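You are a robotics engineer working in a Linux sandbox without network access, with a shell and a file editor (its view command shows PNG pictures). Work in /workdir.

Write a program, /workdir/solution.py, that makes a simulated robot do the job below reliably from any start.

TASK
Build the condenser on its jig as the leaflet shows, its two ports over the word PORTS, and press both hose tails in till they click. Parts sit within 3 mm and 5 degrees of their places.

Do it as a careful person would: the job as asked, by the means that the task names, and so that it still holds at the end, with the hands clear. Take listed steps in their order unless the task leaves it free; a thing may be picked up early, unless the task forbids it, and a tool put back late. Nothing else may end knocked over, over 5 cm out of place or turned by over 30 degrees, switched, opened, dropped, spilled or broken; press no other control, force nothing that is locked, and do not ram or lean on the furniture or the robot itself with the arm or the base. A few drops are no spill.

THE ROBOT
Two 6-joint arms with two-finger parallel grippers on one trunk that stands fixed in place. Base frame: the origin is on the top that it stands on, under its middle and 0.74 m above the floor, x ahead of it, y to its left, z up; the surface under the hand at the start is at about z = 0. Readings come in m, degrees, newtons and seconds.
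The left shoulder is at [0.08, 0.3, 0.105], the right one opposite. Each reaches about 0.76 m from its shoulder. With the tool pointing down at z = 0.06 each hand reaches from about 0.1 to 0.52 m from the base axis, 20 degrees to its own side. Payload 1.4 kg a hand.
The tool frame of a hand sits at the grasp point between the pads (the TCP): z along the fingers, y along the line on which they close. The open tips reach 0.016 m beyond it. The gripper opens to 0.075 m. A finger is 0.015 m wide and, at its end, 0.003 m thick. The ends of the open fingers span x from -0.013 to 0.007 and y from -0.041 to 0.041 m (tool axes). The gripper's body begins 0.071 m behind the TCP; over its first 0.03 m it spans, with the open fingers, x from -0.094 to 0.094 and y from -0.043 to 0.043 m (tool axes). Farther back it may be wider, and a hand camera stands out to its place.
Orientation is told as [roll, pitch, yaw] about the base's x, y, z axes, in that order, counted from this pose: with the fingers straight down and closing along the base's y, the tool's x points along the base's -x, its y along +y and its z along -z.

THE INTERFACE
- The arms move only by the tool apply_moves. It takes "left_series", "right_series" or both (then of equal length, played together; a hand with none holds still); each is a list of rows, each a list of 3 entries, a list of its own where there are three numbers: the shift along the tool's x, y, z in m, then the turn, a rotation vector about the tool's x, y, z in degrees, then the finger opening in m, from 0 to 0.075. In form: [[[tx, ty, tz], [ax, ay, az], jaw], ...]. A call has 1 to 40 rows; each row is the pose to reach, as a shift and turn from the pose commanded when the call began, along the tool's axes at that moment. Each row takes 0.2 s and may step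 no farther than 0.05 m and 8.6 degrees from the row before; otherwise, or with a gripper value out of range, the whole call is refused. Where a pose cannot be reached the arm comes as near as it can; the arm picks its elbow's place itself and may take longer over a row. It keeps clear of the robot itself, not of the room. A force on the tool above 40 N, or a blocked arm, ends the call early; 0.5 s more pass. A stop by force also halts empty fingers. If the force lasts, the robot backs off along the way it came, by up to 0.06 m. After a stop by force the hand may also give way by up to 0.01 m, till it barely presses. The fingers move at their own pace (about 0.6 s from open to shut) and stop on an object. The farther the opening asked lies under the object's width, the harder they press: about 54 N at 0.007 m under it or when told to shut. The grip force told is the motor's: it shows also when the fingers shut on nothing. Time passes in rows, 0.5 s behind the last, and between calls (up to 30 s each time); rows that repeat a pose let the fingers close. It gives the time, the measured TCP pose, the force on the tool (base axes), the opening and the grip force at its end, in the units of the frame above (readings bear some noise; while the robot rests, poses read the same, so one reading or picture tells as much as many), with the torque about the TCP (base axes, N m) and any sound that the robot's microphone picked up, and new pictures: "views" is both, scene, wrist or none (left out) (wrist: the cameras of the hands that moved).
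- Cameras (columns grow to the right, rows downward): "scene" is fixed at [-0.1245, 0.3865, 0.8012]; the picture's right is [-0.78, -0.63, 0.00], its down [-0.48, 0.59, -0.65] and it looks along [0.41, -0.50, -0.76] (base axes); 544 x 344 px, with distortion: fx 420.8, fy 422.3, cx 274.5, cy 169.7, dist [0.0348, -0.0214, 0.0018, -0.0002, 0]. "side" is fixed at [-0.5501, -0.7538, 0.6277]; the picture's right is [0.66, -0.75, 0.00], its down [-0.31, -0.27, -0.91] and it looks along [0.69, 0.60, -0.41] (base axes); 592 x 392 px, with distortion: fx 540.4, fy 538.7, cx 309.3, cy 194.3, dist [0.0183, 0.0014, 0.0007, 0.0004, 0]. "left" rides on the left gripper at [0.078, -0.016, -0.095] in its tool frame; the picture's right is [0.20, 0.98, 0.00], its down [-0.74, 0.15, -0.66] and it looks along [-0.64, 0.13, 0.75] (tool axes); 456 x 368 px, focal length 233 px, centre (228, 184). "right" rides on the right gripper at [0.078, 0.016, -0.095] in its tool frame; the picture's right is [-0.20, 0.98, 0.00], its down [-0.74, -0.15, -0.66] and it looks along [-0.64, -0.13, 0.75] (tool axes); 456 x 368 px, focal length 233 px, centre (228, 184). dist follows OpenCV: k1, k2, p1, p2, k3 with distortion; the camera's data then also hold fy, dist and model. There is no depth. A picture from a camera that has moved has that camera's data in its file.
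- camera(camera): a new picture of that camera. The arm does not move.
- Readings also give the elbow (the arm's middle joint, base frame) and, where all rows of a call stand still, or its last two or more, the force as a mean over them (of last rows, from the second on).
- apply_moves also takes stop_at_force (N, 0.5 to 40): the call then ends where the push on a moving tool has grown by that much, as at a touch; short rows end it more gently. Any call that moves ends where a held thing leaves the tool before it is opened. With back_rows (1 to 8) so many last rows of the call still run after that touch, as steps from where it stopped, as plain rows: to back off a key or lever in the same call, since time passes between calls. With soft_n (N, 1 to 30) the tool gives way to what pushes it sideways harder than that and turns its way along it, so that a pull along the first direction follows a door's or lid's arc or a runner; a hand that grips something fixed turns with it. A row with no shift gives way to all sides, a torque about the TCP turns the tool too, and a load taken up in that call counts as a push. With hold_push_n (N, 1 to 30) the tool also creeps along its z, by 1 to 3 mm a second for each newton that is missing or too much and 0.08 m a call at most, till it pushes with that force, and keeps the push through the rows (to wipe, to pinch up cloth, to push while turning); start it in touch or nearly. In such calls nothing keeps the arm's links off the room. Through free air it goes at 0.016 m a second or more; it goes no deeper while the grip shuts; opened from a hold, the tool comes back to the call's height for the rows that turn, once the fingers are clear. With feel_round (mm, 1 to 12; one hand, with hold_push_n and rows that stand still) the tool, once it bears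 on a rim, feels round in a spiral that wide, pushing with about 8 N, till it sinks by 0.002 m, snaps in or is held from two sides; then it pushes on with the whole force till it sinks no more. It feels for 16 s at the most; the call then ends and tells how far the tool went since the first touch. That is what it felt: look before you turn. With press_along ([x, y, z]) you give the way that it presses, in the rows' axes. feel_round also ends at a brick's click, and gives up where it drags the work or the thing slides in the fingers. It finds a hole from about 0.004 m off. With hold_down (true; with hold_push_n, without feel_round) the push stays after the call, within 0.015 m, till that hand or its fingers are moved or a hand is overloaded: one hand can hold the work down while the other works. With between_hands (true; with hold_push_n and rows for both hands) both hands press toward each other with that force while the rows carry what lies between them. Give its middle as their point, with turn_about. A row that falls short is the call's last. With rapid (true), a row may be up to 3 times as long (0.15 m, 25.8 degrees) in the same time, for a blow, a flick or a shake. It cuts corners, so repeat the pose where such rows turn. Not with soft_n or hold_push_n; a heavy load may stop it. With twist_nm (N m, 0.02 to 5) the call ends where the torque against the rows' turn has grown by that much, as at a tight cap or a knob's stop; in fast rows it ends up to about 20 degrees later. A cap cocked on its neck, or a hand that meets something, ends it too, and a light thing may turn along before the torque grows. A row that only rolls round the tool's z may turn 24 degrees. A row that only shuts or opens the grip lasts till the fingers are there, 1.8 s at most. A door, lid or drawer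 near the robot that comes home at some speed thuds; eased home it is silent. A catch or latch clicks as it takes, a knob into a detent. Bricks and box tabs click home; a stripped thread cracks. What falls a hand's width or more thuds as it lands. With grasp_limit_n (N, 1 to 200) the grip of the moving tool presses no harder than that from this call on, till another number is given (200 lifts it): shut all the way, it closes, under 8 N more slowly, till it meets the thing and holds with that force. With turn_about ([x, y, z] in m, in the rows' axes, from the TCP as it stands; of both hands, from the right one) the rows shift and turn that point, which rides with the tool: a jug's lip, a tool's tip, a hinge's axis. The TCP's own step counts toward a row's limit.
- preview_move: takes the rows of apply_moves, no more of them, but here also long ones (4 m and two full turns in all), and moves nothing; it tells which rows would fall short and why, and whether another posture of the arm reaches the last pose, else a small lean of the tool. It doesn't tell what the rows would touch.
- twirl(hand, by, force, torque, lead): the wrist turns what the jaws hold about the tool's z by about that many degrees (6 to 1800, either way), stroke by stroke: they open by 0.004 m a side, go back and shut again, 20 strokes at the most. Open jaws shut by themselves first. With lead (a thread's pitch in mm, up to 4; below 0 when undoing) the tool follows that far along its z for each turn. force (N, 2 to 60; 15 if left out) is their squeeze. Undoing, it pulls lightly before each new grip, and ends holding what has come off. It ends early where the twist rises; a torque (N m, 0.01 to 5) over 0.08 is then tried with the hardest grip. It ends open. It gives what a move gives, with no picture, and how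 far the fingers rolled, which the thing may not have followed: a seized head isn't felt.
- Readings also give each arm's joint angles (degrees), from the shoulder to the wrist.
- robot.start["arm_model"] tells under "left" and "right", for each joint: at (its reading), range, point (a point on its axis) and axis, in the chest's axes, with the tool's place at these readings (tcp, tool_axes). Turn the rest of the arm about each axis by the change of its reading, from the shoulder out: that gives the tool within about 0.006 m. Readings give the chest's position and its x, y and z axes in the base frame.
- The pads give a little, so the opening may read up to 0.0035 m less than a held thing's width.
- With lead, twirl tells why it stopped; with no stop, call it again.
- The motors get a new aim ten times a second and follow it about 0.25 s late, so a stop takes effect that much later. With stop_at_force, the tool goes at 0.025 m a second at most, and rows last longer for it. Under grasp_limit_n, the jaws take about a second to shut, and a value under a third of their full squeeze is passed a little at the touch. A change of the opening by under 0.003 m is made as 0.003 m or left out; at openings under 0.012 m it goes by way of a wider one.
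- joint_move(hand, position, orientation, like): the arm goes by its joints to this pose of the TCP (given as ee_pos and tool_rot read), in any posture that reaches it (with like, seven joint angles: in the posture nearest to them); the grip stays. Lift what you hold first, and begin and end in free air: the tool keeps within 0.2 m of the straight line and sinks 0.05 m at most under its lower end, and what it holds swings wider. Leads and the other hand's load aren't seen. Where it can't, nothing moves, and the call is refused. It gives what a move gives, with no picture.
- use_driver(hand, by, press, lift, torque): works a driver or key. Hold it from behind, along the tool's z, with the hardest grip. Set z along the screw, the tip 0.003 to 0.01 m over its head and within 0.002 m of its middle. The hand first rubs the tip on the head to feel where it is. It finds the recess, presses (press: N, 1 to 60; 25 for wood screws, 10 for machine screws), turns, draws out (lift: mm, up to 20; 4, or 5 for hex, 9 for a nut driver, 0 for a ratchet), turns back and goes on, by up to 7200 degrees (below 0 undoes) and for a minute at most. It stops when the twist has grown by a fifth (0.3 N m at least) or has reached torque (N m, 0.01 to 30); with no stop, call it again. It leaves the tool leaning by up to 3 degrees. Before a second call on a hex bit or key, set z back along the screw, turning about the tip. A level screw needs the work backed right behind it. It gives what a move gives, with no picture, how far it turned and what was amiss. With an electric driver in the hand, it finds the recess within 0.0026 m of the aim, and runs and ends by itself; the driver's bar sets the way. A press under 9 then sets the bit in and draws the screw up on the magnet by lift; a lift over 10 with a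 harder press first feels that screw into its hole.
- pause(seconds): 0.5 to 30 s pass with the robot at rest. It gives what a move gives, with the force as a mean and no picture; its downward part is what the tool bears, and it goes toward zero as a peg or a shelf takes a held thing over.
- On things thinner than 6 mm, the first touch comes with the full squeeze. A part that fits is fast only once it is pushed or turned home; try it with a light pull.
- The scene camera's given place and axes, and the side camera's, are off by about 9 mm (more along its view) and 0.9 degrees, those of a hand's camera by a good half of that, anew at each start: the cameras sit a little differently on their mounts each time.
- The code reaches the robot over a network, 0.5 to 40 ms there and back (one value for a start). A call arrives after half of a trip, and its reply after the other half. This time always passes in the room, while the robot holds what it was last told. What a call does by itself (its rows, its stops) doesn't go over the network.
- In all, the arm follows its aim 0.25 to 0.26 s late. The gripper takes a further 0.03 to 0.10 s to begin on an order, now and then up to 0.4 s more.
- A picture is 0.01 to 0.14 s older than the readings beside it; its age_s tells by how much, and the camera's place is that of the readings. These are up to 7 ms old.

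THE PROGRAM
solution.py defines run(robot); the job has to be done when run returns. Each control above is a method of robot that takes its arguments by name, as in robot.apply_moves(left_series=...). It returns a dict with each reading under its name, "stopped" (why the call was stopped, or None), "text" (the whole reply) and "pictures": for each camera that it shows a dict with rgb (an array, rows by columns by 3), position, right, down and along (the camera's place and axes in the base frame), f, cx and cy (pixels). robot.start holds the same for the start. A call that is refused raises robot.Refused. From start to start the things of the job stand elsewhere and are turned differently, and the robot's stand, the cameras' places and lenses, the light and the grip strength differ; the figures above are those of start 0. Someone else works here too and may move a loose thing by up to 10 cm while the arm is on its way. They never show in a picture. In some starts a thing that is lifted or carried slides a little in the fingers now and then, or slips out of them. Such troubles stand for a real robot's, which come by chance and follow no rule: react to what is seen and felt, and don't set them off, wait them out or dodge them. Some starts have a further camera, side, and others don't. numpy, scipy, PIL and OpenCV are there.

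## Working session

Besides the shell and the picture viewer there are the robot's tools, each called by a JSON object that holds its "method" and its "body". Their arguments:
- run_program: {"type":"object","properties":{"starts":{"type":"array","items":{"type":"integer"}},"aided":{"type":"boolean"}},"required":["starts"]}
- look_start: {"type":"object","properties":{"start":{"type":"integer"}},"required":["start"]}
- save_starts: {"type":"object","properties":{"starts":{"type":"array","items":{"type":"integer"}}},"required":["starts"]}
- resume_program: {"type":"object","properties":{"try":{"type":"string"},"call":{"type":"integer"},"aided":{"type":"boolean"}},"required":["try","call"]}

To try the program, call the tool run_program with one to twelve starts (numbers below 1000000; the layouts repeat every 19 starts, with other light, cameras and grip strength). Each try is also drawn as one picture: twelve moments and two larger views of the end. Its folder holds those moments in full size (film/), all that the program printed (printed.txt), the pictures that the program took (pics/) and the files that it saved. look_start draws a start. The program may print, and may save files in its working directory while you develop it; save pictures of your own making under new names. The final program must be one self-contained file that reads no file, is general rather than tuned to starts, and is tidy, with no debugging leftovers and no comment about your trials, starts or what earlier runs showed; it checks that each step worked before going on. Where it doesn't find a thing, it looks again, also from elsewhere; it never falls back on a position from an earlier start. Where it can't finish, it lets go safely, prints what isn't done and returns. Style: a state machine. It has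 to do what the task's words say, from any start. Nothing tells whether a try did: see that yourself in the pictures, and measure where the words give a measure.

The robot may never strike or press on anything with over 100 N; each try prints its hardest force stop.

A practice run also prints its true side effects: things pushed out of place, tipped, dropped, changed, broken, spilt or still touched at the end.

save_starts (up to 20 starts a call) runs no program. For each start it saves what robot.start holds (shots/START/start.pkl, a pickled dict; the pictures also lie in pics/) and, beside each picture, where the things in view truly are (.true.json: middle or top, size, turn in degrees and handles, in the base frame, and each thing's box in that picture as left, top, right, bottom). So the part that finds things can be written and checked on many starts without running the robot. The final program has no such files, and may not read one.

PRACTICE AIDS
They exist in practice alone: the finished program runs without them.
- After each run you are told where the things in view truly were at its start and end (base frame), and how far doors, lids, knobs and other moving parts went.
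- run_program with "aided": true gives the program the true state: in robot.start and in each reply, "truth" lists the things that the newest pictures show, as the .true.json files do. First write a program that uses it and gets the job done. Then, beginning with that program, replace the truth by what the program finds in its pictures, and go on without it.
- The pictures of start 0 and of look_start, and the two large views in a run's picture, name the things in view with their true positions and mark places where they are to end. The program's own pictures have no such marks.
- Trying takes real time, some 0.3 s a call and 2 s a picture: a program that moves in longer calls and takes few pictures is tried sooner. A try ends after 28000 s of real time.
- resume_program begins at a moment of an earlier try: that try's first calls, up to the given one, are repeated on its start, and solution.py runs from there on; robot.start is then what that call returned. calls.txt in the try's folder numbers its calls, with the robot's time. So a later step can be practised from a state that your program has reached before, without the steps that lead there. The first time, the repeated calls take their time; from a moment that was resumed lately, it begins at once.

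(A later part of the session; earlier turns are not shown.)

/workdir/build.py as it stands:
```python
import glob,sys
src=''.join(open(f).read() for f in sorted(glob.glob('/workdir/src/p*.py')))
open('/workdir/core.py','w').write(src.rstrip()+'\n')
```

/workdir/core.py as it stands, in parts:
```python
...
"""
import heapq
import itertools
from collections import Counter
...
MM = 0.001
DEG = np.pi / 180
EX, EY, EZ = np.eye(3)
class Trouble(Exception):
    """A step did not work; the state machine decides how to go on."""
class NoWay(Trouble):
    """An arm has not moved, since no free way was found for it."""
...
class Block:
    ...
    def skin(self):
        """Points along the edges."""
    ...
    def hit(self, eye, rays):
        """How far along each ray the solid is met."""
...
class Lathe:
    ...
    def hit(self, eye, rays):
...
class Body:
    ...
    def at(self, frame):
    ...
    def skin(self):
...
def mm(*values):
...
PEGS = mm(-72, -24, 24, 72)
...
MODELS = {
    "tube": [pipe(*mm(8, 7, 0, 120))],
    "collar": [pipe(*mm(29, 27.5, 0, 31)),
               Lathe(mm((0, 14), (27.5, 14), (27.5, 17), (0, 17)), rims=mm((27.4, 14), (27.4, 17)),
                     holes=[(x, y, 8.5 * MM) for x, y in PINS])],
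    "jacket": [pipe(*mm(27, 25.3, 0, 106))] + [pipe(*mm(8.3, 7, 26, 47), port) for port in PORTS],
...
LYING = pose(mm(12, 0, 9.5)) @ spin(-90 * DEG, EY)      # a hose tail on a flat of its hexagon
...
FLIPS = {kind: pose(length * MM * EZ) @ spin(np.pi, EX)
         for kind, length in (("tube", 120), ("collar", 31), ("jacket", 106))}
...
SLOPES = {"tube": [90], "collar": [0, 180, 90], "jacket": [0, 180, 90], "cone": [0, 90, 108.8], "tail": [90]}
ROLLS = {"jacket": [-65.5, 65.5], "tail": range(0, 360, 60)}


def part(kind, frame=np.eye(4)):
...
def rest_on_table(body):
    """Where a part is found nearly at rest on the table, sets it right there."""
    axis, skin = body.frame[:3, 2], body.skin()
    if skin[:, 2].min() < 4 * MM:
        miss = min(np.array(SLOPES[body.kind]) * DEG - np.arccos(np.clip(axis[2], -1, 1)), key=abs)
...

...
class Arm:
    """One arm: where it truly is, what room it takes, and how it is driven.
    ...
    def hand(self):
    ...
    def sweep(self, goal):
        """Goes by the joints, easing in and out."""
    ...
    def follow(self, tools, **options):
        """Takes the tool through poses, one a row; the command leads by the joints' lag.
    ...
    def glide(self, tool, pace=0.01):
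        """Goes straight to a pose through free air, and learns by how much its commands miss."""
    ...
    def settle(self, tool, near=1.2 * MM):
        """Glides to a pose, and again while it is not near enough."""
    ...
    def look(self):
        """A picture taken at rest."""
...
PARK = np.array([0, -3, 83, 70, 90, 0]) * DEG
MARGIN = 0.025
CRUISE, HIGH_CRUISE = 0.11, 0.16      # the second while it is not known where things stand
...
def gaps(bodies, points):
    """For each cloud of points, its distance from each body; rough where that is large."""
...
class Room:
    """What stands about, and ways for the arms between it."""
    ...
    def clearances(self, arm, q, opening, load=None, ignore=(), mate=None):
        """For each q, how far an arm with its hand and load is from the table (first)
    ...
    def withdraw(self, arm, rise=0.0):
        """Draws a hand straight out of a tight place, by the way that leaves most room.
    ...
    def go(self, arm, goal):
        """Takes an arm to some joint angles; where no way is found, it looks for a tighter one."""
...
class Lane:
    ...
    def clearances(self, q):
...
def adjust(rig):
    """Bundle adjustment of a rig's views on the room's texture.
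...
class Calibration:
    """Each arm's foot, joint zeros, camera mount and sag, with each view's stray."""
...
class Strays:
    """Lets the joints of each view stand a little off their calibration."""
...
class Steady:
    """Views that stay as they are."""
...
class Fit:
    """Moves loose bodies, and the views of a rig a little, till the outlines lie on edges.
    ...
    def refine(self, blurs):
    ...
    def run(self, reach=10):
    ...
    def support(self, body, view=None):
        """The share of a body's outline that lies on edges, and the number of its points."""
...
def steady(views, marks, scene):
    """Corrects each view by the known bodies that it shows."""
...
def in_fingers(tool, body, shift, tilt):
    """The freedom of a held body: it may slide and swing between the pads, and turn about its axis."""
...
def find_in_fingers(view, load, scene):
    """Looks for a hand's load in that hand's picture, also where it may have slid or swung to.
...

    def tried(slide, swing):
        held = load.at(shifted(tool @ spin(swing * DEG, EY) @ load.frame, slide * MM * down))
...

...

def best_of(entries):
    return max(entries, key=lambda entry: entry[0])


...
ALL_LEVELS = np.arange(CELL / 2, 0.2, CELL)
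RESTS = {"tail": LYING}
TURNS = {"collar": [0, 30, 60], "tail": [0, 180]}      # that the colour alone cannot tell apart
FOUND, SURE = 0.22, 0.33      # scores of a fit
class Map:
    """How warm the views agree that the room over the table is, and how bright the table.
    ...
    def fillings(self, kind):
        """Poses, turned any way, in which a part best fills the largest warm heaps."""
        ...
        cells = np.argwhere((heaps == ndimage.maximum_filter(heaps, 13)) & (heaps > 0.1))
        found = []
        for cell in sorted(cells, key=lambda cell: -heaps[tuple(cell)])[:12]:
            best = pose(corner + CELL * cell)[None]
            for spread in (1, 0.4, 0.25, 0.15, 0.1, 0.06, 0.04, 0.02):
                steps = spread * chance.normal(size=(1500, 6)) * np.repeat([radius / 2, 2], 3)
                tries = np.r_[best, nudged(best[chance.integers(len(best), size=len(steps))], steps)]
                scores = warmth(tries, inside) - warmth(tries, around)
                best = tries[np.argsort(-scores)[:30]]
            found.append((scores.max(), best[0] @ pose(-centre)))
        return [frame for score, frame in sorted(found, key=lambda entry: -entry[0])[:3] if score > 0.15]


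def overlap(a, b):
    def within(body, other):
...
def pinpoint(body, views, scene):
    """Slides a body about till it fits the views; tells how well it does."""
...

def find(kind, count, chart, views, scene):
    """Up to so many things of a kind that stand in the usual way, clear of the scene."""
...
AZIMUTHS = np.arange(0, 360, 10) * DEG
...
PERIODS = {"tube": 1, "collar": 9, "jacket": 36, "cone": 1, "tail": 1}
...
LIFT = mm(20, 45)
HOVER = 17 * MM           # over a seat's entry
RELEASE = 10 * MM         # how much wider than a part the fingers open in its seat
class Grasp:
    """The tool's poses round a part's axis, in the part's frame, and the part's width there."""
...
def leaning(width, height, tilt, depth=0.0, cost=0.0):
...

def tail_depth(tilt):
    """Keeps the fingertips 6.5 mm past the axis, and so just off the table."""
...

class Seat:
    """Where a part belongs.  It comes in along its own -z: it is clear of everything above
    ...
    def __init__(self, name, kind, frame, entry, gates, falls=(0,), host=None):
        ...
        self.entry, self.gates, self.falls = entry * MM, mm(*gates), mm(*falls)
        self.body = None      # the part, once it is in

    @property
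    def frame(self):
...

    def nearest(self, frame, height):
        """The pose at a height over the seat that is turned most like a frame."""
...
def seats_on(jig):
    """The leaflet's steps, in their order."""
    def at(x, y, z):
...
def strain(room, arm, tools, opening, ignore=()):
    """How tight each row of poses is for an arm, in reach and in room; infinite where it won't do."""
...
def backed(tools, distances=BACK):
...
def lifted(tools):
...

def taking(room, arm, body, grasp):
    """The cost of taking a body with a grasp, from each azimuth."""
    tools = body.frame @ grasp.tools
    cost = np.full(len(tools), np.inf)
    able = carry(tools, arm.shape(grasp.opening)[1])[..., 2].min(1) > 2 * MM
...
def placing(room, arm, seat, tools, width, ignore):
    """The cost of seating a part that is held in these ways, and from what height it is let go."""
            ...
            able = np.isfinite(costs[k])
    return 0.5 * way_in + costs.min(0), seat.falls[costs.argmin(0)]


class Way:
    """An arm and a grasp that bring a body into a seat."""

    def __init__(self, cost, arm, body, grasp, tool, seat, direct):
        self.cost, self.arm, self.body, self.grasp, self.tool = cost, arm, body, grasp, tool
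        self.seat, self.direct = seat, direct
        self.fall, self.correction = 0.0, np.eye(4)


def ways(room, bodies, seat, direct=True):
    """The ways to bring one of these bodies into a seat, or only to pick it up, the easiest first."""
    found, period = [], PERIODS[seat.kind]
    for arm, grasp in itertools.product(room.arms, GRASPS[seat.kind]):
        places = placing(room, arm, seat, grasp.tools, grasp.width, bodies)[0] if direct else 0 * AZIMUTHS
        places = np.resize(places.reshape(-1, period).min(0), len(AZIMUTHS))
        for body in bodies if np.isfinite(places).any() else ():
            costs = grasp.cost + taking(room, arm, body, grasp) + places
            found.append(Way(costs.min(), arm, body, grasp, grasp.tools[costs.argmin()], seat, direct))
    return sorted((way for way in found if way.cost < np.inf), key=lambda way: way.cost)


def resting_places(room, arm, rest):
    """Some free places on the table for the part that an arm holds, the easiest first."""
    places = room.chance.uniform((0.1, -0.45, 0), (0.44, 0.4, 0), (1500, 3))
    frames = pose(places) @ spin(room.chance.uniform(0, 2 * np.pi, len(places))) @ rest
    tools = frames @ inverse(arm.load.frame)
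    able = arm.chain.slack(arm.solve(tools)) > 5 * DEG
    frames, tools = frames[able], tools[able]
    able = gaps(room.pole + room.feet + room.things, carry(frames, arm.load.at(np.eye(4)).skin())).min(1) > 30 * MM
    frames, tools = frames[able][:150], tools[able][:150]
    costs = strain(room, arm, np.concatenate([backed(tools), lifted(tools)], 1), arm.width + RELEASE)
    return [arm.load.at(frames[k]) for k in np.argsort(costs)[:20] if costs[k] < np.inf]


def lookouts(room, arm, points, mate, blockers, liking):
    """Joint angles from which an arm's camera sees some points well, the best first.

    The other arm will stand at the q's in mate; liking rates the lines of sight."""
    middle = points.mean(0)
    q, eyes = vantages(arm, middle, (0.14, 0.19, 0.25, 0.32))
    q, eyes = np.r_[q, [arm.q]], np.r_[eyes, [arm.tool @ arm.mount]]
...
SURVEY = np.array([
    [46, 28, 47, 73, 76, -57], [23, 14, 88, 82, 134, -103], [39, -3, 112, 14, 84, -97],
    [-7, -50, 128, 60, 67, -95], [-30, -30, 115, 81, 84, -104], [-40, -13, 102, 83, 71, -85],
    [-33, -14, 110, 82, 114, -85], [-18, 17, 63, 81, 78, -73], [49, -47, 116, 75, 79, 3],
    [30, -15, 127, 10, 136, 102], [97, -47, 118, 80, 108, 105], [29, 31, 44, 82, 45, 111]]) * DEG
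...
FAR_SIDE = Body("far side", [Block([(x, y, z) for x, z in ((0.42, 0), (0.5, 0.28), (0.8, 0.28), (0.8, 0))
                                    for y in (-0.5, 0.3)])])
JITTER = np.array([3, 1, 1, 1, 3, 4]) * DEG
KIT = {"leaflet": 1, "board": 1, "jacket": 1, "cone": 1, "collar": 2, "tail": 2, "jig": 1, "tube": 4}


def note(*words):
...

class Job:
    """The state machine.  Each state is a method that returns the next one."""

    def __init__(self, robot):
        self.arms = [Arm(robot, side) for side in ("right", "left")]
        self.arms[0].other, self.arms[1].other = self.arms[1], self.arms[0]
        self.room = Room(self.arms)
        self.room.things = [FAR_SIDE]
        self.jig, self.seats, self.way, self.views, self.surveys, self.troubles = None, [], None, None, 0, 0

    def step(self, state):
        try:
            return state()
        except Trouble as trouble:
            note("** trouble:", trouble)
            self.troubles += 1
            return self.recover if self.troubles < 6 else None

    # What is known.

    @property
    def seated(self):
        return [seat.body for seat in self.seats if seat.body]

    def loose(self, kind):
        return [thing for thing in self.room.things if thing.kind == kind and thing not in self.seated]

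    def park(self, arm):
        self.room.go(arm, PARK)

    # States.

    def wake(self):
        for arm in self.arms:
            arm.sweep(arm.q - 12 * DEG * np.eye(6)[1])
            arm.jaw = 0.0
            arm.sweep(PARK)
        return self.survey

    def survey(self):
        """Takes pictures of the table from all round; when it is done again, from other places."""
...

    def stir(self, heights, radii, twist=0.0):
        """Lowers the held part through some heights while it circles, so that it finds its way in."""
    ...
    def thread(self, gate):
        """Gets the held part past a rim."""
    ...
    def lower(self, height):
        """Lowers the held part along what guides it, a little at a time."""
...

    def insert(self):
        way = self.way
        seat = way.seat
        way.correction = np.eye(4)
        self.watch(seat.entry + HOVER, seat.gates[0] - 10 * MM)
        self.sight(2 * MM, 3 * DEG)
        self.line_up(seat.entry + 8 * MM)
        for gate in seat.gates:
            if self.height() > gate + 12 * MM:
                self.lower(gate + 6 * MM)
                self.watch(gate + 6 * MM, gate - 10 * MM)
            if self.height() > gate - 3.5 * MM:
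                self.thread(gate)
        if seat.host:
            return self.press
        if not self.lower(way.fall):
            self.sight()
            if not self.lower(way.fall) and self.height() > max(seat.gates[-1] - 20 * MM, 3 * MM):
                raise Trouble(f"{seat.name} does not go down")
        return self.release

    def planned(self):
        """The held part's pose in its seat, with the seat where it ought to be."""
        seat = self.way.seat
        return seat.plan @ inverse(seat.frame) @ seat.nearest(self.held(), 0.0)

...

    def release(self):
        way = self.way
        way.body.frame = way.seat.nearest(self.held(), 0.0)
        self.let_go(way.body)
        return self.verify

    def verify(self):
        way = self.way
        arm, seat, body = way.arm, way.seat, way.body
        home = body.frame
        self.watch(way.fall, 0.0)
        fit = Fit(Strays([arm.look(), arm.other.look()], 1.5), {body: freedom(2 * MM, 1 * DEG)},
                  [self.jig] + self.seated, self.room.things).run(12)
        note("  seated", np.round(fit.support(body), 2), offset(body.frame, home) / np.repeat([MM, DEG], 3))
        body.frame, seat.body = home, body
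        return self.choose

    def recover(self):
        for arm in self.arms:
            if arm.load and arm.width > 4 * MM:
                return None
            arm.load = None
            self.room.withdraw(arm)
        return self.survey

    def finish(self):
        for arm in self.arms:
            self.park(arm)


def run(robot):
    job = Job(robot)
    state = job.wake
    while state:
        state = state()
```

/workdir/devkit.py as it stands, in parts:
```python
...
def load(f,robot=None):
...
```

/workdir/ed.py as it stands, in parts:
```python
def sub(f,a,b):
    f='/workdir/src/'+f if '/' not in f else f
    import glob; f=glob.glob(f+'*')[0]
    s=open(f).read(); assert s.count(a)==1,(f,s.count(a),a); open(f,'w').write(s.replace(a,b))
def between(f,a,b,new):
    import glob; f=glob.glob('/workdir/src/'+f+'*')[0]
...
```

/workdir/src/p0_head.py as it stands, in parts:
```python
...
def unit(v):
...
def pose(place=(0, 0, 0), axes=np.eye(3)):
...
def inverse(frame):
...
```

```bash
cd /workdir && cat > e2.py <<'EOF'
from ed import *
sub('p2','if skin[:, 2].min() < 4 * MM:','if skin[:, 2].min() < 6 * MM:')
between('p7','def find(kind',None,'''def find_standing(kind, count, chart, views, scene):
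    """Where things of a kind may stand in the usual way: each place with how well it fits."""
    found, rest = [], RESTS.get(kind, np.eye(4))
    guesses = [(score, frame) for score, frame in chart.guesses(kind, rest)
               if not any(overlap(part(kind, frame @ rest), other) for other in scene)]
    for score, frame in guesses[:count + 2]:
        if score > 0.5 * guesses[min(count, len(guesses)) - 1][0]:
            for angle in TURNS.get(kind, [0]):
                body = part(kind, frame @ spin(angle * DEG) @ rest)
                found.append((pinpoint(body, views, scene), body))
                body.frame[2, 3] = rest[2, 3]
    note("standing", kind, sorted([round(score, 2) for score, _ in found])[::-1])
    return found


def find_fallen(kind, chart, views, scene):
    """Where a part may lie or lean in any way: each place with how well it fits."""
    found, middle = [], pose(MODELS[kind][0].ball[0] * EZ)
    turns = {"collar": spin(np.array(TURNS["collar"]) * DEG), "jacket": spin(np.arange(-24, 25, 12) * DEG),
             "tail": [end @ spin(roll * DEG) for end in (np.eye(4), pose(mm(0, 0, 10)) @ spin(np.pi, EX))
                      for roll in (0, 30)]}
    for frame in chart.fillings(kind):
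        for turned in turns.get(kind, [np.eye(4)]):
            body = part(kind, frame @ middle @ turned @ inverse(middle))
            for shift, tilt, reach in ((3 * MM, 5 * DEG, 12), (2 * MM, 3 * DEG, 6)):
                loose = about(freedom(shift, tilt), body.place - (body.frame @ middle)[:3, 3])
                fit = Fit(Steady(views), {body: loose}, scene=scene).run(reach)
            rest_on_table(body)
            found.append((fit.score(body), body))
    note("fallen", kind, [(round(score, 2), body.place / MM, body.frame[:3, 2]) for score, body in found if score > 0.15])
    return found


def find_in_seat(seat, like, highest, views, scene):
    """A seat's part, turned like a frame, at the height at which it fits best; and how well it does."""
    found = []
    for height in np.arange(0, highest + 6 * MM, 6 * MM):
        body = part(seat.kind, seat.nearest(like, height))
        fit = Fit(Steady(views), {body: freedom(2 * MM, 1 * DEG)}, scene=scene).run(10)
        found.append((fit.score(body) - 0.04 * (height > 0), body))
    note("  in seat", [(round(score, 2), round(seat.height(body.frame) / MM)) for score, body in found[:8]])
    return best_of(found)


class Inventory:
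    """The things of the kit that some views show, beside those that are known.

    What does not stand in the usual way is looked for in any pose, and in the seat that is next."""

    def __init__(self, views, known, fixtures, seat):
        self.known, self.found = known, []
        chart, doubtful = Map(views), []
        for kind in KIT:
            if self.lacks(kind):
                places = find_standing(kind, self.lacks(kind), chart, views, fixtures + self.things)
                self.accept(places, SURE if kind in SLOPES else FOUND)
                doubtful += places
            if kind == "board" and not self.lacks(kind):
                self.add_pegs(self.found[-1], views)
        missing = [kind for kind in SLOPES if self.lacks(kind)]
        if missing:
            chart = Map(views, ALL_LEVELS, [thing for thing in self.things if thing.kind != "jig"])
            for kind in missing:
                doubtful += find_fallen(kind, chart, views, fixtures + self.things)
            if seat and seat.kind in missing:
                score, body = find_in_seat(seat, seat.frame, seat.entry, views, self.things)
                doubtful.append((score + 0.03, body))
            self.accept(doubtful, FOUND)

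    @property
    def things(self):
        return self.known + self.found

    def lacks(self, kind):
        return KIT[kind] - sum(thing.kind == kind for thing in self.things)

    def accept(self, places, least):
        for score, body in sorted(places, key=lambda entry: -entry[0]):
            if score > least and self.lacks(body.kind) and not any(overlap(body, other) for other in self.found):
                self.found.append(body)

    def add_pegs(self, board, views):
        """Adds a board's pegs, and the tubes that stand on them."""
        frames = [board.frame @ pose((x, 0, 16 * MM)) for x in PEGS]
        tubes = [part("tube", frame) for frame in frames]
        places = [(pinpoint(tube.at(tube.frame), views, self.things + [other for other in tubes if other is not tube]), tube)
                  for tube in tubes]
        note("pegs", [round(score, 2) for score, _ in places])
        self.accept(places, FOUND + 0.05)
        self.found += [part("peg", frame) for frame in frames]
''')
sub('p7','RESTS = {"tail": LYING}\n','KIT = {"leaflet": 1, "board": 1, "jacket": 1, "cone": 1, "collar": 2, "tail": 2, "jig": 1, "tube": 4}\nRESTS = {"tail": LYING}\n')
sub('p9','KIT = {"leaflet": 1, "board": 1, "jacket": 1, "cone": 1, "collar": 2, "tail": 2, "jig": 1, "tube": 4}\n','')

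# --- plan
between('p8','def tail_depth','class Seat:','''def shallow(width, height, tilt, past, cost=0.0):
    """A grasp of a thin part that lies: the fingertips go only so far past its axis."""
    depth = 16 - (past - 4.5 * abs(np.cos(tilt * DEG))) / abs(np.sin(tilt * DEG))
    return leaning(width, height, tilt, depth, cost)


GRASPS = {
    "tube": [leaning(16, 110, tilt, cost=abs(abs(tilt) - 25) / 20) for tilt in (15, 25, 35, 45, 55, -25, -45)]
    + [shallow(16, 108, tilt, 5, 3) for tilt in (50, 58, 66, -48, -56)]
    + [shallow(16, height, tilt, 5, 4) for height in (60, 95) for tilt in (75, 90, 110)],
    "collar": [leaning(58, height, tilt, cost=abs(tilt + 32) / 40)
               for height, tilt in ((23, -38), (22, -33), (20, -26), (20, 0), (20, 20), (20, 35))]
    + [leaning(58, 22, tilt, depth, 2) for tilt, depth in ((-45, 5), (-52, 5), (55, 0), (65, 0))]
    + [leaning(58, 15.5, 90, cost=3)],
    "jacket": [leaning(54, height, tilt, cost=abs(tilt - 40) / 30 + (height - 80) / 50)
               for height in (80, 94) for tilt in (20, 30, 40, 50, 60)]
    + [leaning(54, height, tilt, cost=2) for height, tilt in ((94, -45), (94, -60), (94, 75), (53, 60), (53, 75), (53, 90))],
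    "cone": [leaning(24, 64, tilt, cost=abs(abs(tilt) - 30) / 30) for tilt in (10, 20, 30, 40, 50, -30, -45)]
    + [shallow(24, 59, tilt, 8, 2) for tilt in (-50, -65, -80, 60, 75, 85, 105)]
    + [leaning(54, 11, tilt, cost=3) for tilt in (90, 115, 145, -145)],
    "tail": [shallow(width, height, tilt, 6.5, (width < 20) * 1.0) for width, height in ((22, 7), (12, 25))
             for tilt in (-48, -55, -65, -78, -90, -105, -120, 55, 65, 78, 90, 105)]
    + [Grasp(47, 12, pointing(0, 90 * DEG, roll * DEG), 9.5, 2) for roll in (-90, 90)],
}


''')
sub('p8','''    def nearest(self, frame, height):''','''    def engages(self, frame):
        """Whether a part at this frame is on its way in."""
        local = inverse(self.frame) @ frame
        return np.hypot(*local[:2, 3]) < 8 * MM and local[2, 2] > 0.96 and local[2, 3] < self.entry + 2 * MM

    def nearest(self, frame, height):''')
sub('p8','''    tools = body.frame @ grasp.tools
    cost = np.full(len(tools), np.inf)''','''    tools = frame @ grasp.tools
    cost = np.full(len(tools), np.inf)''')
sub('p8','''def taking(room, arm, body, grasp):
    """The cost of taking a body with a grasp, from each azimuth."""''','''def taking(room, arm, body, frame, grasp):
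    """The cost of taking a body, as it stands in a frame, with a grasp from each azimuth."""''')
between('p8','class Way:','def lookouts','''class Way:
    """An arm and a grasp that bring a body into a seat, or else only pick it up."""

    def __init__(self, cost, arm, body, flip, grasp, tool, seat, direct):
        self.cost, self.arm, self.body, self.flip, self.grasp, self.tool = cost, arm, body, flip, grasp, tool
        self.seat, self.direct = seat, direct
        self.fall, self.correction, self.tries = 0.0, np.eye(4), 0


def ways(room, bodies, seat, direct=True):
    """The best way with each arm and grasp for each of these bodies, the easiest first."""
    found, period = [], PERIODS[seat.kind]
    flips = [np.eye(4)] + [FLIPS[seat.kind]] if seat.kind in FLIPS else [np.eye(4)]
    for arm, grasp in itertools.product(room.arms, GRASPS[seat.kind]):
        places = placing(room, arm, seat, grasp.tools, grasp.width, bodies)[0] if direct else 0 * AZIMUTHS
        places = np.resize(places.reshape(-1, period).min(0), len(AZIMUTHS))
        for body, flip in itertools.product(bodies, flips) if np.isfinite(places).any() else ():
            costs = grasp.cost + taking(room, arm, body, body.frame @ flip, grasp) + places
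            found.append(Way(costs.min(), arm, body, flip, grasp, grasp.tools[costs.argmin()], seat, direct))
    return sorted((way for way in found if way.cost < np.inf), key=lambda way: way.cost)


def resting_places(room, arm, slope, fall):
    """Some free places on the table for the part that an arm holds, the easiest first.

    It is to rest there at a slope, and be let go from a fall."""
    chance, own, count = room.chance, arm.load.at(np.eye(4)), 6000
    rolls = chance.choice(ROLLS.get(own.kind, range(360)), count) * DEG
    frames = spin(chance.uniform(0, 2 * np.pi, count)) @ spin(slope * DEG, EY) @ spin(rolls)
    frames[:, :2, 3] = chance.uniform((0.1, -0.45), (0.44, 0.4), (count, 2))
    frames[:, 2, 3] = -(frames[:, 2, :3] @ own.skin().T).min(1)
    tools = shifted(frames, fall * EZ) @ inverse(arm.load.frame)
    able = np.flatnonzero((arm.chain.slack(arm.solve(tools)) > 5 * DEG) & (np.abs(tools[:, 2, 1]) < 0.3))[:600]
    if len(able):
        able = able[gaps(room.pole + room.feet + room.things, carry(frames[able], own.skin())).min(1) > 30 * MM][:150]
    costs = strain(room, arm, np.concatenate([backed(tools[able]), lifted(tools[able])], 1), arm.width + RELEASE)
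    return [own.at(frames[able[k]]) for k in np.argsort(costs)[:16] if costs[k] < np.inf]


''')
between('p8','''    found = []
    for batch in np.array_split''',None,'''    found = []
    for batch in np.array_split(np.argsort(cost), len(cost) // 60 + 1):
        while found and found[0][0] < cost[batch[0]]:
            yield q[heapq.heappop(found)[1]]
        for k, clear in zip(batch, room.clearances(arm, q[batch], 0.0, mate=mate)):
            if clear.min() > MARGIN - 5 * MM:
                rays = points - eyes[k, :3, 3]
                reach = np.min([body.hit(eyes[k, :3, 3], unit(rays)) for body in blockers], axis=0)
                hidden = np.mean(reach < np.linalg.norm(rays, axis=1) - 2 * MM)
                tight = 0.4 * np.exp(2 - clear.min() / (10 * MM)) + 3 * max(CRUISE - clear[0], 0)
                heapq.heappush(found, (cost[k] + 4 * hidden + tight, k))
    yield from (q[k] for _, k in sorted(found))
''')
EOF
python3 e2.py && python3 build.py && cat > t43.py <<'EOF'
from t41 import *
for st in sys.argv[1:]:
    for f in sorted(glob.glob(f'runs/{st}/fit/*.pkl')):
        fit,a=load(f)
        if not fit.riders or len(fit.views)>1: continue
        held=list(fit.riders)[0]; view=fit.views[0]; scene=[b for b in fit.scene if b is not held]
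        if held.kind not in ('collar','jacket'): continue
        R=[tried(view,held.at(held.frame@spin(a*DEG)),scene,0,0,3*MM,2*DEG) for a in (0,5,10,15,22,30,45,-15)]
        print(st,held.kind,[(round(r[0],2),round(offset(r[1].frame,held.frame)[5]/DEG)) for r in R])
EOF
python3 t43.py 028_start3 028_start7 028_start9
```

```text
028_start3 collar [(np.float64(0.53), 0), (np.float64(0.54), 0), (np.float64(0.54), 1), (np.float64(0.54), 1), (np.float64(0.31), 20), (np.float64(0.3), 30), (np.float64(0.3), 46), (np.float64(0.36), -7)]
028_start3 jacket [(np.float64(0.45), 0), (np.float64(0.42), 1), (np.float64(0.32), 9), (np.float64(0.31), 14), (np.float64(0.33), 21), (np.float64(0.32), 32), (np.float64(0.35), 46), (np.float64(0.35), -17)]
028_start3 collar [(np.float64(0.51), 0), (np.float64(0.51), 0), (np.float64(0.5), 0), (np.float64(0.43), 3), (np.float64(0.32), 19), (np.float64(0.3), 30), (np.float64(0.3), 44), (np.float64(0.32), -15)]
028_start7 collar [(np.float64(0.42), -1), (np.float64(0.42), -1), (np.float64(0.42), 0), (np.float64(0.3), 14), (np.float64(0.31), 20), (np.float64(0.29), 29), (np.float64(0.28), 46), (np.float64(0.3), -14)]
028_start7 jacket [(np.float64(0.39), 0), (np.float64(0.44), 1), (np.float64(0.28), 10), (np.float64(0.29), 16), (np.float64(0.3), 24), (np.float64(0.29), 31), (np.float64(0.32), 43), (np.float64(0.29), -14)]
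028_start7 collar [(np.float64(0.5), 1), (np.float64(0.51), 1), (np.float64(0.51), 1), (np.float64(0.44), 2), (np.float64(0.3), 18), (np.float64(0.27), 29), (np.float64(0.26), 45), (np.float64(0.3), -15)]
028_start9 collar [(np.float64(0.47), -1), (np.float64(0.48), -1), (np.float64(0.47), -1), (np.float64(0.31), 15), (np.float64(0.29), 18), (np.float64(0.27), 30), (np.float64(0.27), 45), (np.float64(0.4), -4)]
028_start9 collar [(np.float64(0.42), -1), (np.float64(0.42), 0), (np.float64(0.4), 1), (np.float64(0.28), 15), (np.float64(0.29), 19), (np.float64(0.27), 28), (np.float64(0.25), 45), (np.float64(0.29), -17)]
```

```bash
cd /workdir && cat > e3.py <<'EOF'
from ed import *
sub('p2','ROLLS = {"jacket": [-65.5, 65.5], "tail": range(0, 360, 60)}\n','''ROLLS = {"jacket": [-65.5, 65.5], "tail": range(0, 360, 60)}
SPINS = {"collar": range(0, 90, 15)}      # about its axis, which only a close look tells apart
''')
between('p6','    def tried(slide, swing):','def best_of','''    def tried(slide=0, swing=0, turned=0):
        frame = tool @ spin(swing * DEG, EY) @ load.frame @ spin(turned * DEG)
        held = load.at(shifted(frame, slide * MM * down))
        fit = Fit(Steady([view]), {held: in_fingers(tool, held, 3 * MM, 2 * DEG)}, scene=scene).run(14)
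        return fit.score(held) - 0.04 * any((slide, swing, turned)), held.at(inverse(tool) @ held.frame)

    found = [tried(slide) for slide in range(-7, 36, 7)]
    found += [tried(turned=angle) for angle in SPINS.get(load.kind, ()) if angle]
    if best_of(found)[0] < 0.3:
        found += [tried(slide, swing) for slide in range(0, 31, 10) for swing in range(-84, 85, 7) if swing]
    return best_of(found)


''')
sub('p7','spin(np.array(TURNS["collar"]) * DEG)','spin(np.array(SPINS["collar"]) * DEG)')

between('p9','class Job:','    def stir(','''class Job:
    """The state machine.  Each state is a method that returns the next one."""

    def __init__(self, robot):
        self.arms = [Arm(robot, side) for side in ("right", "left")]
        self.arms[0].other, self.arms[1].other = self.arms[1], self.arms[0]
        self.room = Room(self.arms)
        self.room.things = [FAR_SIDE]
        self.jig, self.seats, self.way, self.views, self.surveys = None, [], None, None, 0
        self.setbacks = Counter()      # since the last part went in

    def step(self, state):
        try:
            return state()
        except Trouble as trouble:
            note("** trouble:", trouble)
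            self.setbacks["troubles"] += 1
            if self.setbacks["troubles"] > PATIENCE + 3:
                return None
            return self.recover

    # What is known.

    @property
    def seated(self):
        return [seat.body for seat in self.seats if seat.body]

    @property
    def next_seat(self):
        return next((seat for seat in self.seats if not seat.body), None)

    def loose(self, kind):
        return [thing for thing in self.room.things if thing.kind == kind and thing not in self.seated]

    def held(self):
        return self.way.correction @ self.way.arm.tool @ self.way.arm.load.frame

    def height(self):
        return self.way.seat.height(self.held())

    def miss(self):
        """How the held part is shifted and turned from its place, in the seat's axes."""
        back = inverse(self.way.seat.frame)
        return offset(back @ self.held(), back @ self.way.seat.nearest(self.held(), 0.0))

    def tool_for(self, frames):
        """The tool's poses that bring the held part to these frames."""
        return inverse(self.way.correction) @ frames @ inverse(self.way.arm.load.frame)

    # Finding things.

    def park(self, arm):
        try:
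            self.room.go(arm, PARK)
        except NoWay:
            self.room.go(arm.other, PARK)
            self.room.go(arm, PARK)

    def wake(self):
        for arm in self.arms:
            arm.sweep(arm.q - 12 * DEG * np.eye(6)[1])
            arm.jaw = 0.0
            arm.sweep(PARK)
        return self.survey

    def survey(self):
        """Takes pictures of the table from all round; when it is done again, from other places."""
        room, self.views, self.way = self.room, [], None
        room.cruise = HIGH_CRUISE
        for arm in self.arms:
            arm.jaw = 0.0
            self.park(arm)
        for arm in self.arms:
            for posture in SURVEY + room.chance.normal(size=SURVEY.shape) * JITTER * min(self.surveys, 2):
                q = posture - np.outer(np.arange(0, 0.7, 0.1), posture * np.eye(6)[0])
                found = room.clearances(arm, q, 0.0, mate=arm.other.q)
                q = q[(arm.chain.slack(q) > 2 * DEG) & (found.min(1) > 14 * MM) & (found[:, 0] > 0.14)]
                if len(q):
                    with contextlib.suppress(NoWay):
                        room.go(arm, q[0])
                        self.views.append(arm.look())
            self.park(arm)
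        self.surveys += 1
        return self.study

    def study(self):
        """Finds what is not yet built in; the first time, it also calibrates the arms."""
        room, views = self.room, self.views
        if self.seats:
            rig, known = Strays(views, 0.5), [self.jig] + self.seated
            adjust(rig)
        else:
            rig, known = Calibration(self.arms, views), []
        stock = Inventory(views, known, room.pole + room.feet, self.next_seat)
        for kind in ("jig", "leaflet"):
            if stock.lacks(kind):
                raise Trouble(f"the {kind} is not found")
        loose = [thing for thing in stock.found if thing.kind not in ("leaflet", "peg")]
        for reach in (8, 4):
            fit = Fit(rig, {thing: freedom([2 * MM, 2 * MM, 0], [0, 0, 2 * DEG]) for thing in loose}, known, stock.things)
            fit.sight(reach)
            fit.refine([4, 3, 2, 2, 1.5, 1, 1, 1, 0.7, 0.7, 0.5, 0.5][-reach - 4:])
        note("found", [(thing.kind, round(fit.support(thing)[0], 2)) for thing in loose])
        room.things, room.cruise, self.views = stock.things, CRUISE, None
        pinpoint(self.loose("leaflet")[0], views, room.things)
        self.jig = self.loose("jig")[0]
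        self.seats = self.seats or seats_on(self.jig)
        return self.choose

    # Taking a part.

    def choose(self):
        """Picks the part, the arm and the grasp for the leaflet's next step."""
        seat = self.next_seat
        if seat is None:
            return self.finish
        bodies = self.loose(seat.kind)
        bodies = [body for body in bodies if seat.engages(body.frame)] or bodies
        if not bodies:
            raise Trouble(f"{seat.name} is not found")
        if seat.holds(bodies[0].frame):
            seat.body, bodies[0].frame = bodies[0], seat.nearest(bodies[0].frame, 0.0)
            self.setbacks.clear()
            return self.choose
        self.setbacks["picks"] += 1
        if self.setbacks["picks"] > PATIENCE:
            return self.finish

        def effort(way):
            return way.cost + self.setbacks[way.arm] + self.setbacks[way.arm, way.grasp] + DETOUR * (not way.direct)

        found = ways(self.room, bodies, seat)
        if min(map(effort, found), default=np.inf) > DETOUR + 2:
            found += ways(self.room, bodies, seat, direct=False)
        if not found:
            raise Trouble(f"there is no way to take {seat.name}")
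        way = self.way = min(found, key=effort)
        way.body.frame = way.body.frame @ way.flip
        note(seat.name, way.arm.side, way.grasp.name, round(way.cost, 1), way.direct)
        return self.reach

    def spot(self, shift, reach):
        """Measures the part that is to be taken anew; returns where the tool has to be."""
        way, found = self.way, []
        view, body = way.arm.look(), way.body
        before = body.frame
        scene = [thing for thing in self.room.things if thing is not body]
        loose = freedom([shift, shift, 2 * MM], [0.3 * DEG, 0.3 * DEG, shift / 0.06])
        for angle in SPINS.get(body.kind, [0]):
            seen = body.at(body.frame @ spin(angle * DEG))
            fit = Fit(Steady([view]), {seen: loose}, scene=scene).run(reach)
            found.append((fit.score(seen) - 0.04 * bool(angle), fit.support(seen), seen, angle))
        _, (share, count), seen, angle = best_of(found)
        note("  seen", np.round([share, count], 2), offset(seen.frame, before) / np.repeat([MM, DEG], 3))
        if share < 0.27 and count > 20:
            raise Trouble(f"the {body.kind} is not where it was")
        body.frame, way.tool = seen.frame, spin(-angle * DEG) @ way.tool
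        return body.frame @ way.tool

    def reach(self):
        way, room = self.way, self.room
        arm, opening = way.arm, way.grasp.opening
        self.park(arm.other)
        if room.clearances(arm, arm.q[None], opening).min() < MARGIN:
            self.park(arm)
        arm.jaw = opening
        before = backed(way.body.frame @ way.tool)[-1]
        above = shifted(before, 45 * MM * EZ)
        if np.isfinite(strain(room, arm, above[None, None], opening)[0]):
            room.go(arm, arm.solve(above))
            before = backed(self.spot(4 * MM, 12))[-1]
        room.go(arm, arm.solve(before))
        tool = self.spot(3 * MM, 14)
        arm.settle(backed(tool, mm(40))[0], 2 * MM)
        arm.settle(tool, 1.5 * MM)
        tool = self.spot(1.5 * MM, 8)
        if np.linalg.norm(offset(tool, arm.tool)[:3]) > 1.5 * MM:
            arm.settle(tool, 1.5 * MM)
        return self.take

    def take(self):
        way = self.way
        arm, body = way.arm, way.body
        arm.grip(0)
        note("  width", arm.width / MM)
        if abs(arm.width - way.grasp.width + 1.5 * MM) > 4 * MM:
            arm.grip(way.grasp.opening)
            raise Trouble(f"the {body.kind} is not in the fingers")
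        arm.load, arm.clicked = body.at(inverse(arm.tool) @ body.frame), False
        arm.load.frame[1, 3] -= (inverse(arm.tool) @ body.frame @ way.tool)[1, 3]
        self.room.things.remove(body)
        if way.seat.engages(body.frame):
            return self.insert
        arm.glide(shifted(arm.tool, LIFT[-1] * EZ), 0.008)
        return self.bring if way.direct else self.put_down

    def check_grip(self, view, afresh=False):
        """Sees how the part sits in the fingers; tells whether it has moved there."""
        arm = self.way.arm
        score, load = find_in_fingers(view, arm.load, self.room.things)
        change = offset(load.frame, arm.load.frame)
        at_pads = about(change[:, None], -arm.load.frame[:3, 3])[:3]
        moved = np.linalg.norm(at_pads) > 4 * MM or np.linalg.norm(change[3:]) > 6 * DEG
        note("  grip", score, change / np.repeat([MM, DEG], 3), "MOVED" * bool(moved))
        if score < 0.15:
            raise Trouble(f"the {load.kind} is not seen in the fingers")
        if moved or afresh:
            arm.load = load
        return moved

    # Putting it aside.

    def put_down(self):
        """Sets the held part on the table, where it can be taken in a better way."""
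        way, room = self.way, self.room
        arm, way.direct = way.arm, False
        self.check_grip(arm.look(), afresh=True)
        options = []
        for slope, fall in itertools.product(SLOPES[way.body.kind], mm(0, 8)):
            places = resting_places(room, arm, slope, fall)
            options += [(np.inf, body, fall) for body in places[:1]]
            options += [(onward.cost, onward.body, fall) for onward in ways(room, places, way.seat)[:1]]
            if any(cost < DETOUR for cost, _, _ in options):
                break
        if not options:
            raise Trouble(f"there is no room to put the {way.body.kind} down")
        cost, body, fall = min(options, key=lambda option: option[0])
        note("  put down", body.place, body.frame[:3, 2], cost, fall)
        room.go(arm, arm.solve(shifted(body.frame @ inverse(arm.load.frame), (LIFT[-1] + fall) * EZ)))
        if self.check_grip(arm.look()):
            return self.put_down
        tool = shifted(body.frame @ inverse(arm.load.frame), fall * EZ)
        arm.settle(shifted(tool, 8 * MM * EZ), 2 * MM)
        arm.glide(tool, 2 * MM)
        self.let_go(body.at(shifted(arm.tool @ arm.load.frame, -fall * EZ)))
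        return self.choose if way.tries < 2 else self.survey

    def let_go(self, body):
        arm = self.way.arm
        arm.load = None
        arm.grip(arm.width + RELEASE)
        self.room.things.append(body)
        self.room.withdraw(arm)

    # Building it in.

    def bring(self):
        """Carries the held part over its seat, and stops short to see that it is still held as before."""
        way, room = self.way, self.room
        arm, seat, way.correction = way.arm, way.seat, np.eye(4)
        self.check_grip(arm.look(), afresh=True)
        tools = spin(AZIMUTHS[::PERIODS[seat.kind]]) @ inverse(arm.load.frame)
        costs = placing(room, arm, seat, tools, arm.width, [])[0]
        if costs.min() == np.inf:
            return self.put_down
        note("  place", round(costs.min(), 1))
        hover = seat.above(seat.entry + HOVER) @ tools[costs.argmin()]
        stops = shifted(hover, np.outer(mm(30, 15, 0), EZ))
        room.go(arm, arm.solve(stops[np.isfinite(strain(room, arm, stops[:, None], arm.width)).argmax()]))
        if self.check_grip(arm.look()):
            return self.bring
        arm.glide(hover)
        return self.insert

    def watch(self, high, low):
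        """Brings the free hand's camera to where it sees the part's leading end between two
        heights over its seat, from the side and across the working camera's line of sight."""
        arm, seat = self.way.arm, self.way.seat
        axis, skin = seat.frame[:3, 2], part(seat.kind).skin()
        points = carry(seat.above(np.array([high, low])), skin[skin[:, 2] < skin[:, 2].min() + 25 * MM][::5])
        points = np.concatenate(points)
        tools = arm.tool[None]
        if arm.load:
            tools = self.tool_for(seat.nearest(self.held(), np.array([low, high, self.way.fall, seat.entry + HOVER])))
        own = unit(np.cross(axis, carry(tools[0], arm.mount[:3, 3]) - points.mean(0)))
        blockers = [arm.hand().at(tools[0])] + [thing for thing in self.room.things
                                                if thing not in self.seated + [self.jig, self.way.body]]
        mate = np.r_[arm.solve(tools), [arm.q]]
        arm.other.jaw = 0.0
        found = lookouts(self.room, arm.other, points, mate[np.isfinite(mate).all(1)], blockers,
                         lambda sight: 1.5 * np.abs(sight @ own) - 1.5 * np.abs(sight @ axis))
        for q in itertools.islice(found, 0, 18, 3):
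            with contextlib.suppress(NoWay):
                return self.room.go(arm.other, q)
        raise NoWay("the seat cannot be watched")

    def sight(self, shift=1 * MM, tilt=1.5 * DEG):
        """Measures the held part against its seat with both cameras."""
        way, scene, marks = self.way, self.room.things, [self.jig] + self.seated
        arm, host = way.arm, way.seat.host
        views = [arm.look(), arm.other.look()]
        if self.check_grip(views[0]):
            shift, tilt = 2 * MM, 3 * DEG
        steady(views, marks, scene + [arm.load.at(views[0].tool @ arm.load.frame)])
        held = arm.load.at(views[0].tool @ arm.load.frame)
        loose = {held: in_fingers(views[0].tool, held, shift, tilt)}
        if host:
            loose[host.body] = freedom(0.3 * MM, [0.3 * DEG, 0.3 * DEG, 2 * DEG])
        fit = Fit(Strays(views), loose, [body for body in marks if body not in loose], scene, {held: views[0]}).run(14)
        before, arm.load = arm.load, held.at(inverse(views[0].tool) @ held.frame)
        note("  held", [np.round(fit.support(held, view), 2) for view in views],
             [np.round(fit.support(body)[0], 2) for body in marks],
             offset(arm.load.frame, before.frame) / np.repeat([MM, DEG], 3),
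             offset(host.body.frame, host.plan) / np.repeat([MM, DEG], 3) if host else "")
        if np.linalg.norm(offset(held.frame, arm.tool @ arm.load.frame)[:3]) > 20 * MM:
            raise Trouble(f"{way.seat.name} is not seen well against its seat")
        way.correction = held.frame @ inverse(arm.tool @ arm.load.frame)
        note("  miss", self.miss() / np.repeat([MM, DEG], 3))

    def line_up(self, height):
        """Brings the held part to a height over its seat, till both cameras see it there."""
        way = self.way
        for _ in range(4):
            way.arm.settle(self.tool_for(way.seat.nearest(self.held(), height)))
            before = self.held()
            self.sight()
            change = offset(self.held(), before)
            if np.linalg.norm(change[:3]) < 1 * MM and np.linalg.norm(change[3:]) < 1 * DEG:
                break

''')
between('p9','    def insert(self):','    def planned(','''    def insert(self):
        way = self.way
        arm, seat = way.arm, way.seat
        grip = inverse(seat.frame) @ seat.nearest(self.held(), 0.0) @ inverse(arm.load.frame)
        way.fall = placing(self.room, arm, seat, grip[None], arm.width, [])[1][0]
        note("  fall", way.fall / MM)
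        self.watch(self.height(), max(min(self.height(), seat.gates[0]) - 10 * MM, 0))
        self.sight(2 * MM, 3 * DEG)
        if self.height() > seat.entry:
            self.line_up(seat.entry + 8 * MM)
        for gate in seat.gates:
            if self.height() > gate + 12 * MM:
                self.lower(gate + 6 * MM)
                self.watch(gate + 6 * MM, gate - 10 * MM)
            if self.height() > gate - 3.5 * MM:
                self.thread(gate)
        if seat.host:
            return self.press
        if not self.lower(way.fall):
            self.sight()
            if not self.lower(way.fall) and self.height() > max(seat.gates[-1] - 20 * MM, 3 * MM):
                raise Trouble(f"{seat.name} does not go down")
        return self.release

''')
between('p9','    def release(self):',None,'''    def release(self):
        way = self.way
        way.fall = max(self.height(), 0)
        way.body.frame = way.seat.nearest(self.held(), 0.0)
        if way.seat.host:
            way.seat.clicked = True
        self.let_go(way.body)
        return self.verify

    def verify(self):
        """Looks whether the part that was let go has gone home."""
        way, scene = self.way, self.room.things
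        arm, seat, body = way.arm, way.seat, way.body
        self.watch(way.fall, 0.0)
        views = [arm.look(), arm.other.look()]
        steady(views, [self.jig] + self.seated, scene)
        score, seen = find_in_seat(seat, body.frame, way.fall, views, [thing for thing in scene if thing is not body])
        note("  seated", score, offset(seen.frame, body.frame) / np.repeat([MM, DEG], 3))
        if score < FOUND:
            raise Trouble(f"{seat.name} is not seen in its seat")
        body.frame = seat.nearest(body.frame, seat.height(seen.frame))
        return self.choose

    # When something has gone wrong, and at the end.

    def recover(self):
        """A part that is still held is tried once more, and else set down.  Empty hands look anew."""
        way = self.way
        if way:
            self.setbacks.update([way.arm] + [(way.arm, way.grasp)] * 2)
        if way is None or way.arm.load is None:
            for arm in self.arms:
                self.room.withdraw(arm, rise=0.3)
            return self.survey if self.setbacks["troubles"] <= PATIENCE else self.finish
        way.tries += 1
        if way.seat.host and way.arm.clicked and self.height() < 4 * MM:
            return self.release
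        if way.tries > 4 or self.setbacks["troubles"] > PATIENCE:
            return self.shed
        if way.seat.engages(self.held()):
            heights = np.linspace(self.height(), way.seat.entry + HOVER, 30)[1:]
            way.arm.follow(self.tool_for(way.seat.nearest(self.held(), heights)))
        with contextlib.suppress(NoWay):
            self.room.go(way.arm.other, PARK)
        return self.bring if way.direct and way.tries == 1 else self.put_down

    def shed(self):
        """Lowers the held part straight down as far as there is room, and lets it go."""
        arm = self.way.arm
        tools = shifted(arm.tool, np.outer(np.arange(0, -0.3, -3 * MM), EZ))
        q = arm.solve(tools)
        q = q[np.logical_and.accumulate(arm.chain.slack(q) > 1 * DEG)]
        if len(q):
            found = self.room.clearances(arm, q, arm.width, arm.load)
            free = np.logical_and.accumulate(np.all(found > np.minimum(found[0], 1 * MM) - 1 * MM, axis=1))
            with contextlib.suppress(Trouble):
                arm.glide(tools[free.sum() - 1], 3 * MM)
        if arm.load:
            self.let_go(arm.load.at(arm.tool @ arm.load.frame))
        return self.recover

    def finish(self):
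        for arm in self.arms:
            self.park(arm)

    def report(self):
        undone = [seat.name for seat in self.seats if not seat.body]
        if not self.seats:
            print("Not done: nothing is built, since the things were not found.")
        elif undone:
            print("Not done, still to be built in:", ", ".join(undone))
        else:
            print("The condenser is built.")


def run(robot):
    job = Job(robot)
    state = job.wake
    while state:
        state = job.step(state)
    job.report()
''')
sub('p9','JITTER = np.array([3, 1, 1, 1, 3, 4]) * DEG\n','''JITTER = np.array([3, 1, 1, 1, 3, 4]) * DEG
PATIENCE = 10      # troubles or picks for one part
DETOUR = 8         # what it costs to put a part down and take it anew
''')
sub('p0','import heapq\n','import contextlib\nimport heapq\n')
sub('p8','''        self.body = None      # the part, once it is in
''','''        self.body = None      # the part, once it is in
        self.clicked = False
''')
sub('p8','''    def nearest(self, frame, height):''','''    def holds(self, frame):
        """Whether a part at this frame is home.  A hose tail is so once it has clicked."""
        return self.engages(frame) and (self.clicked if self.host else self.height(frame) < 4 * MM)

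    def nearest(self, frame, height):''')
sub('p8','return 0.5 * way_in + costs.min(0), seat.falls[costs.argmin(0)]','return 0.5 * way_in + costs.min(0), seat.falls[::-1][costs[::-1].argmin(0)]')
EOF
python3 e3.py && python3 build.py && python3 -m pyflakes core.py 2>&1 | head
```

```text
python3.13: No module named pyflakes
```

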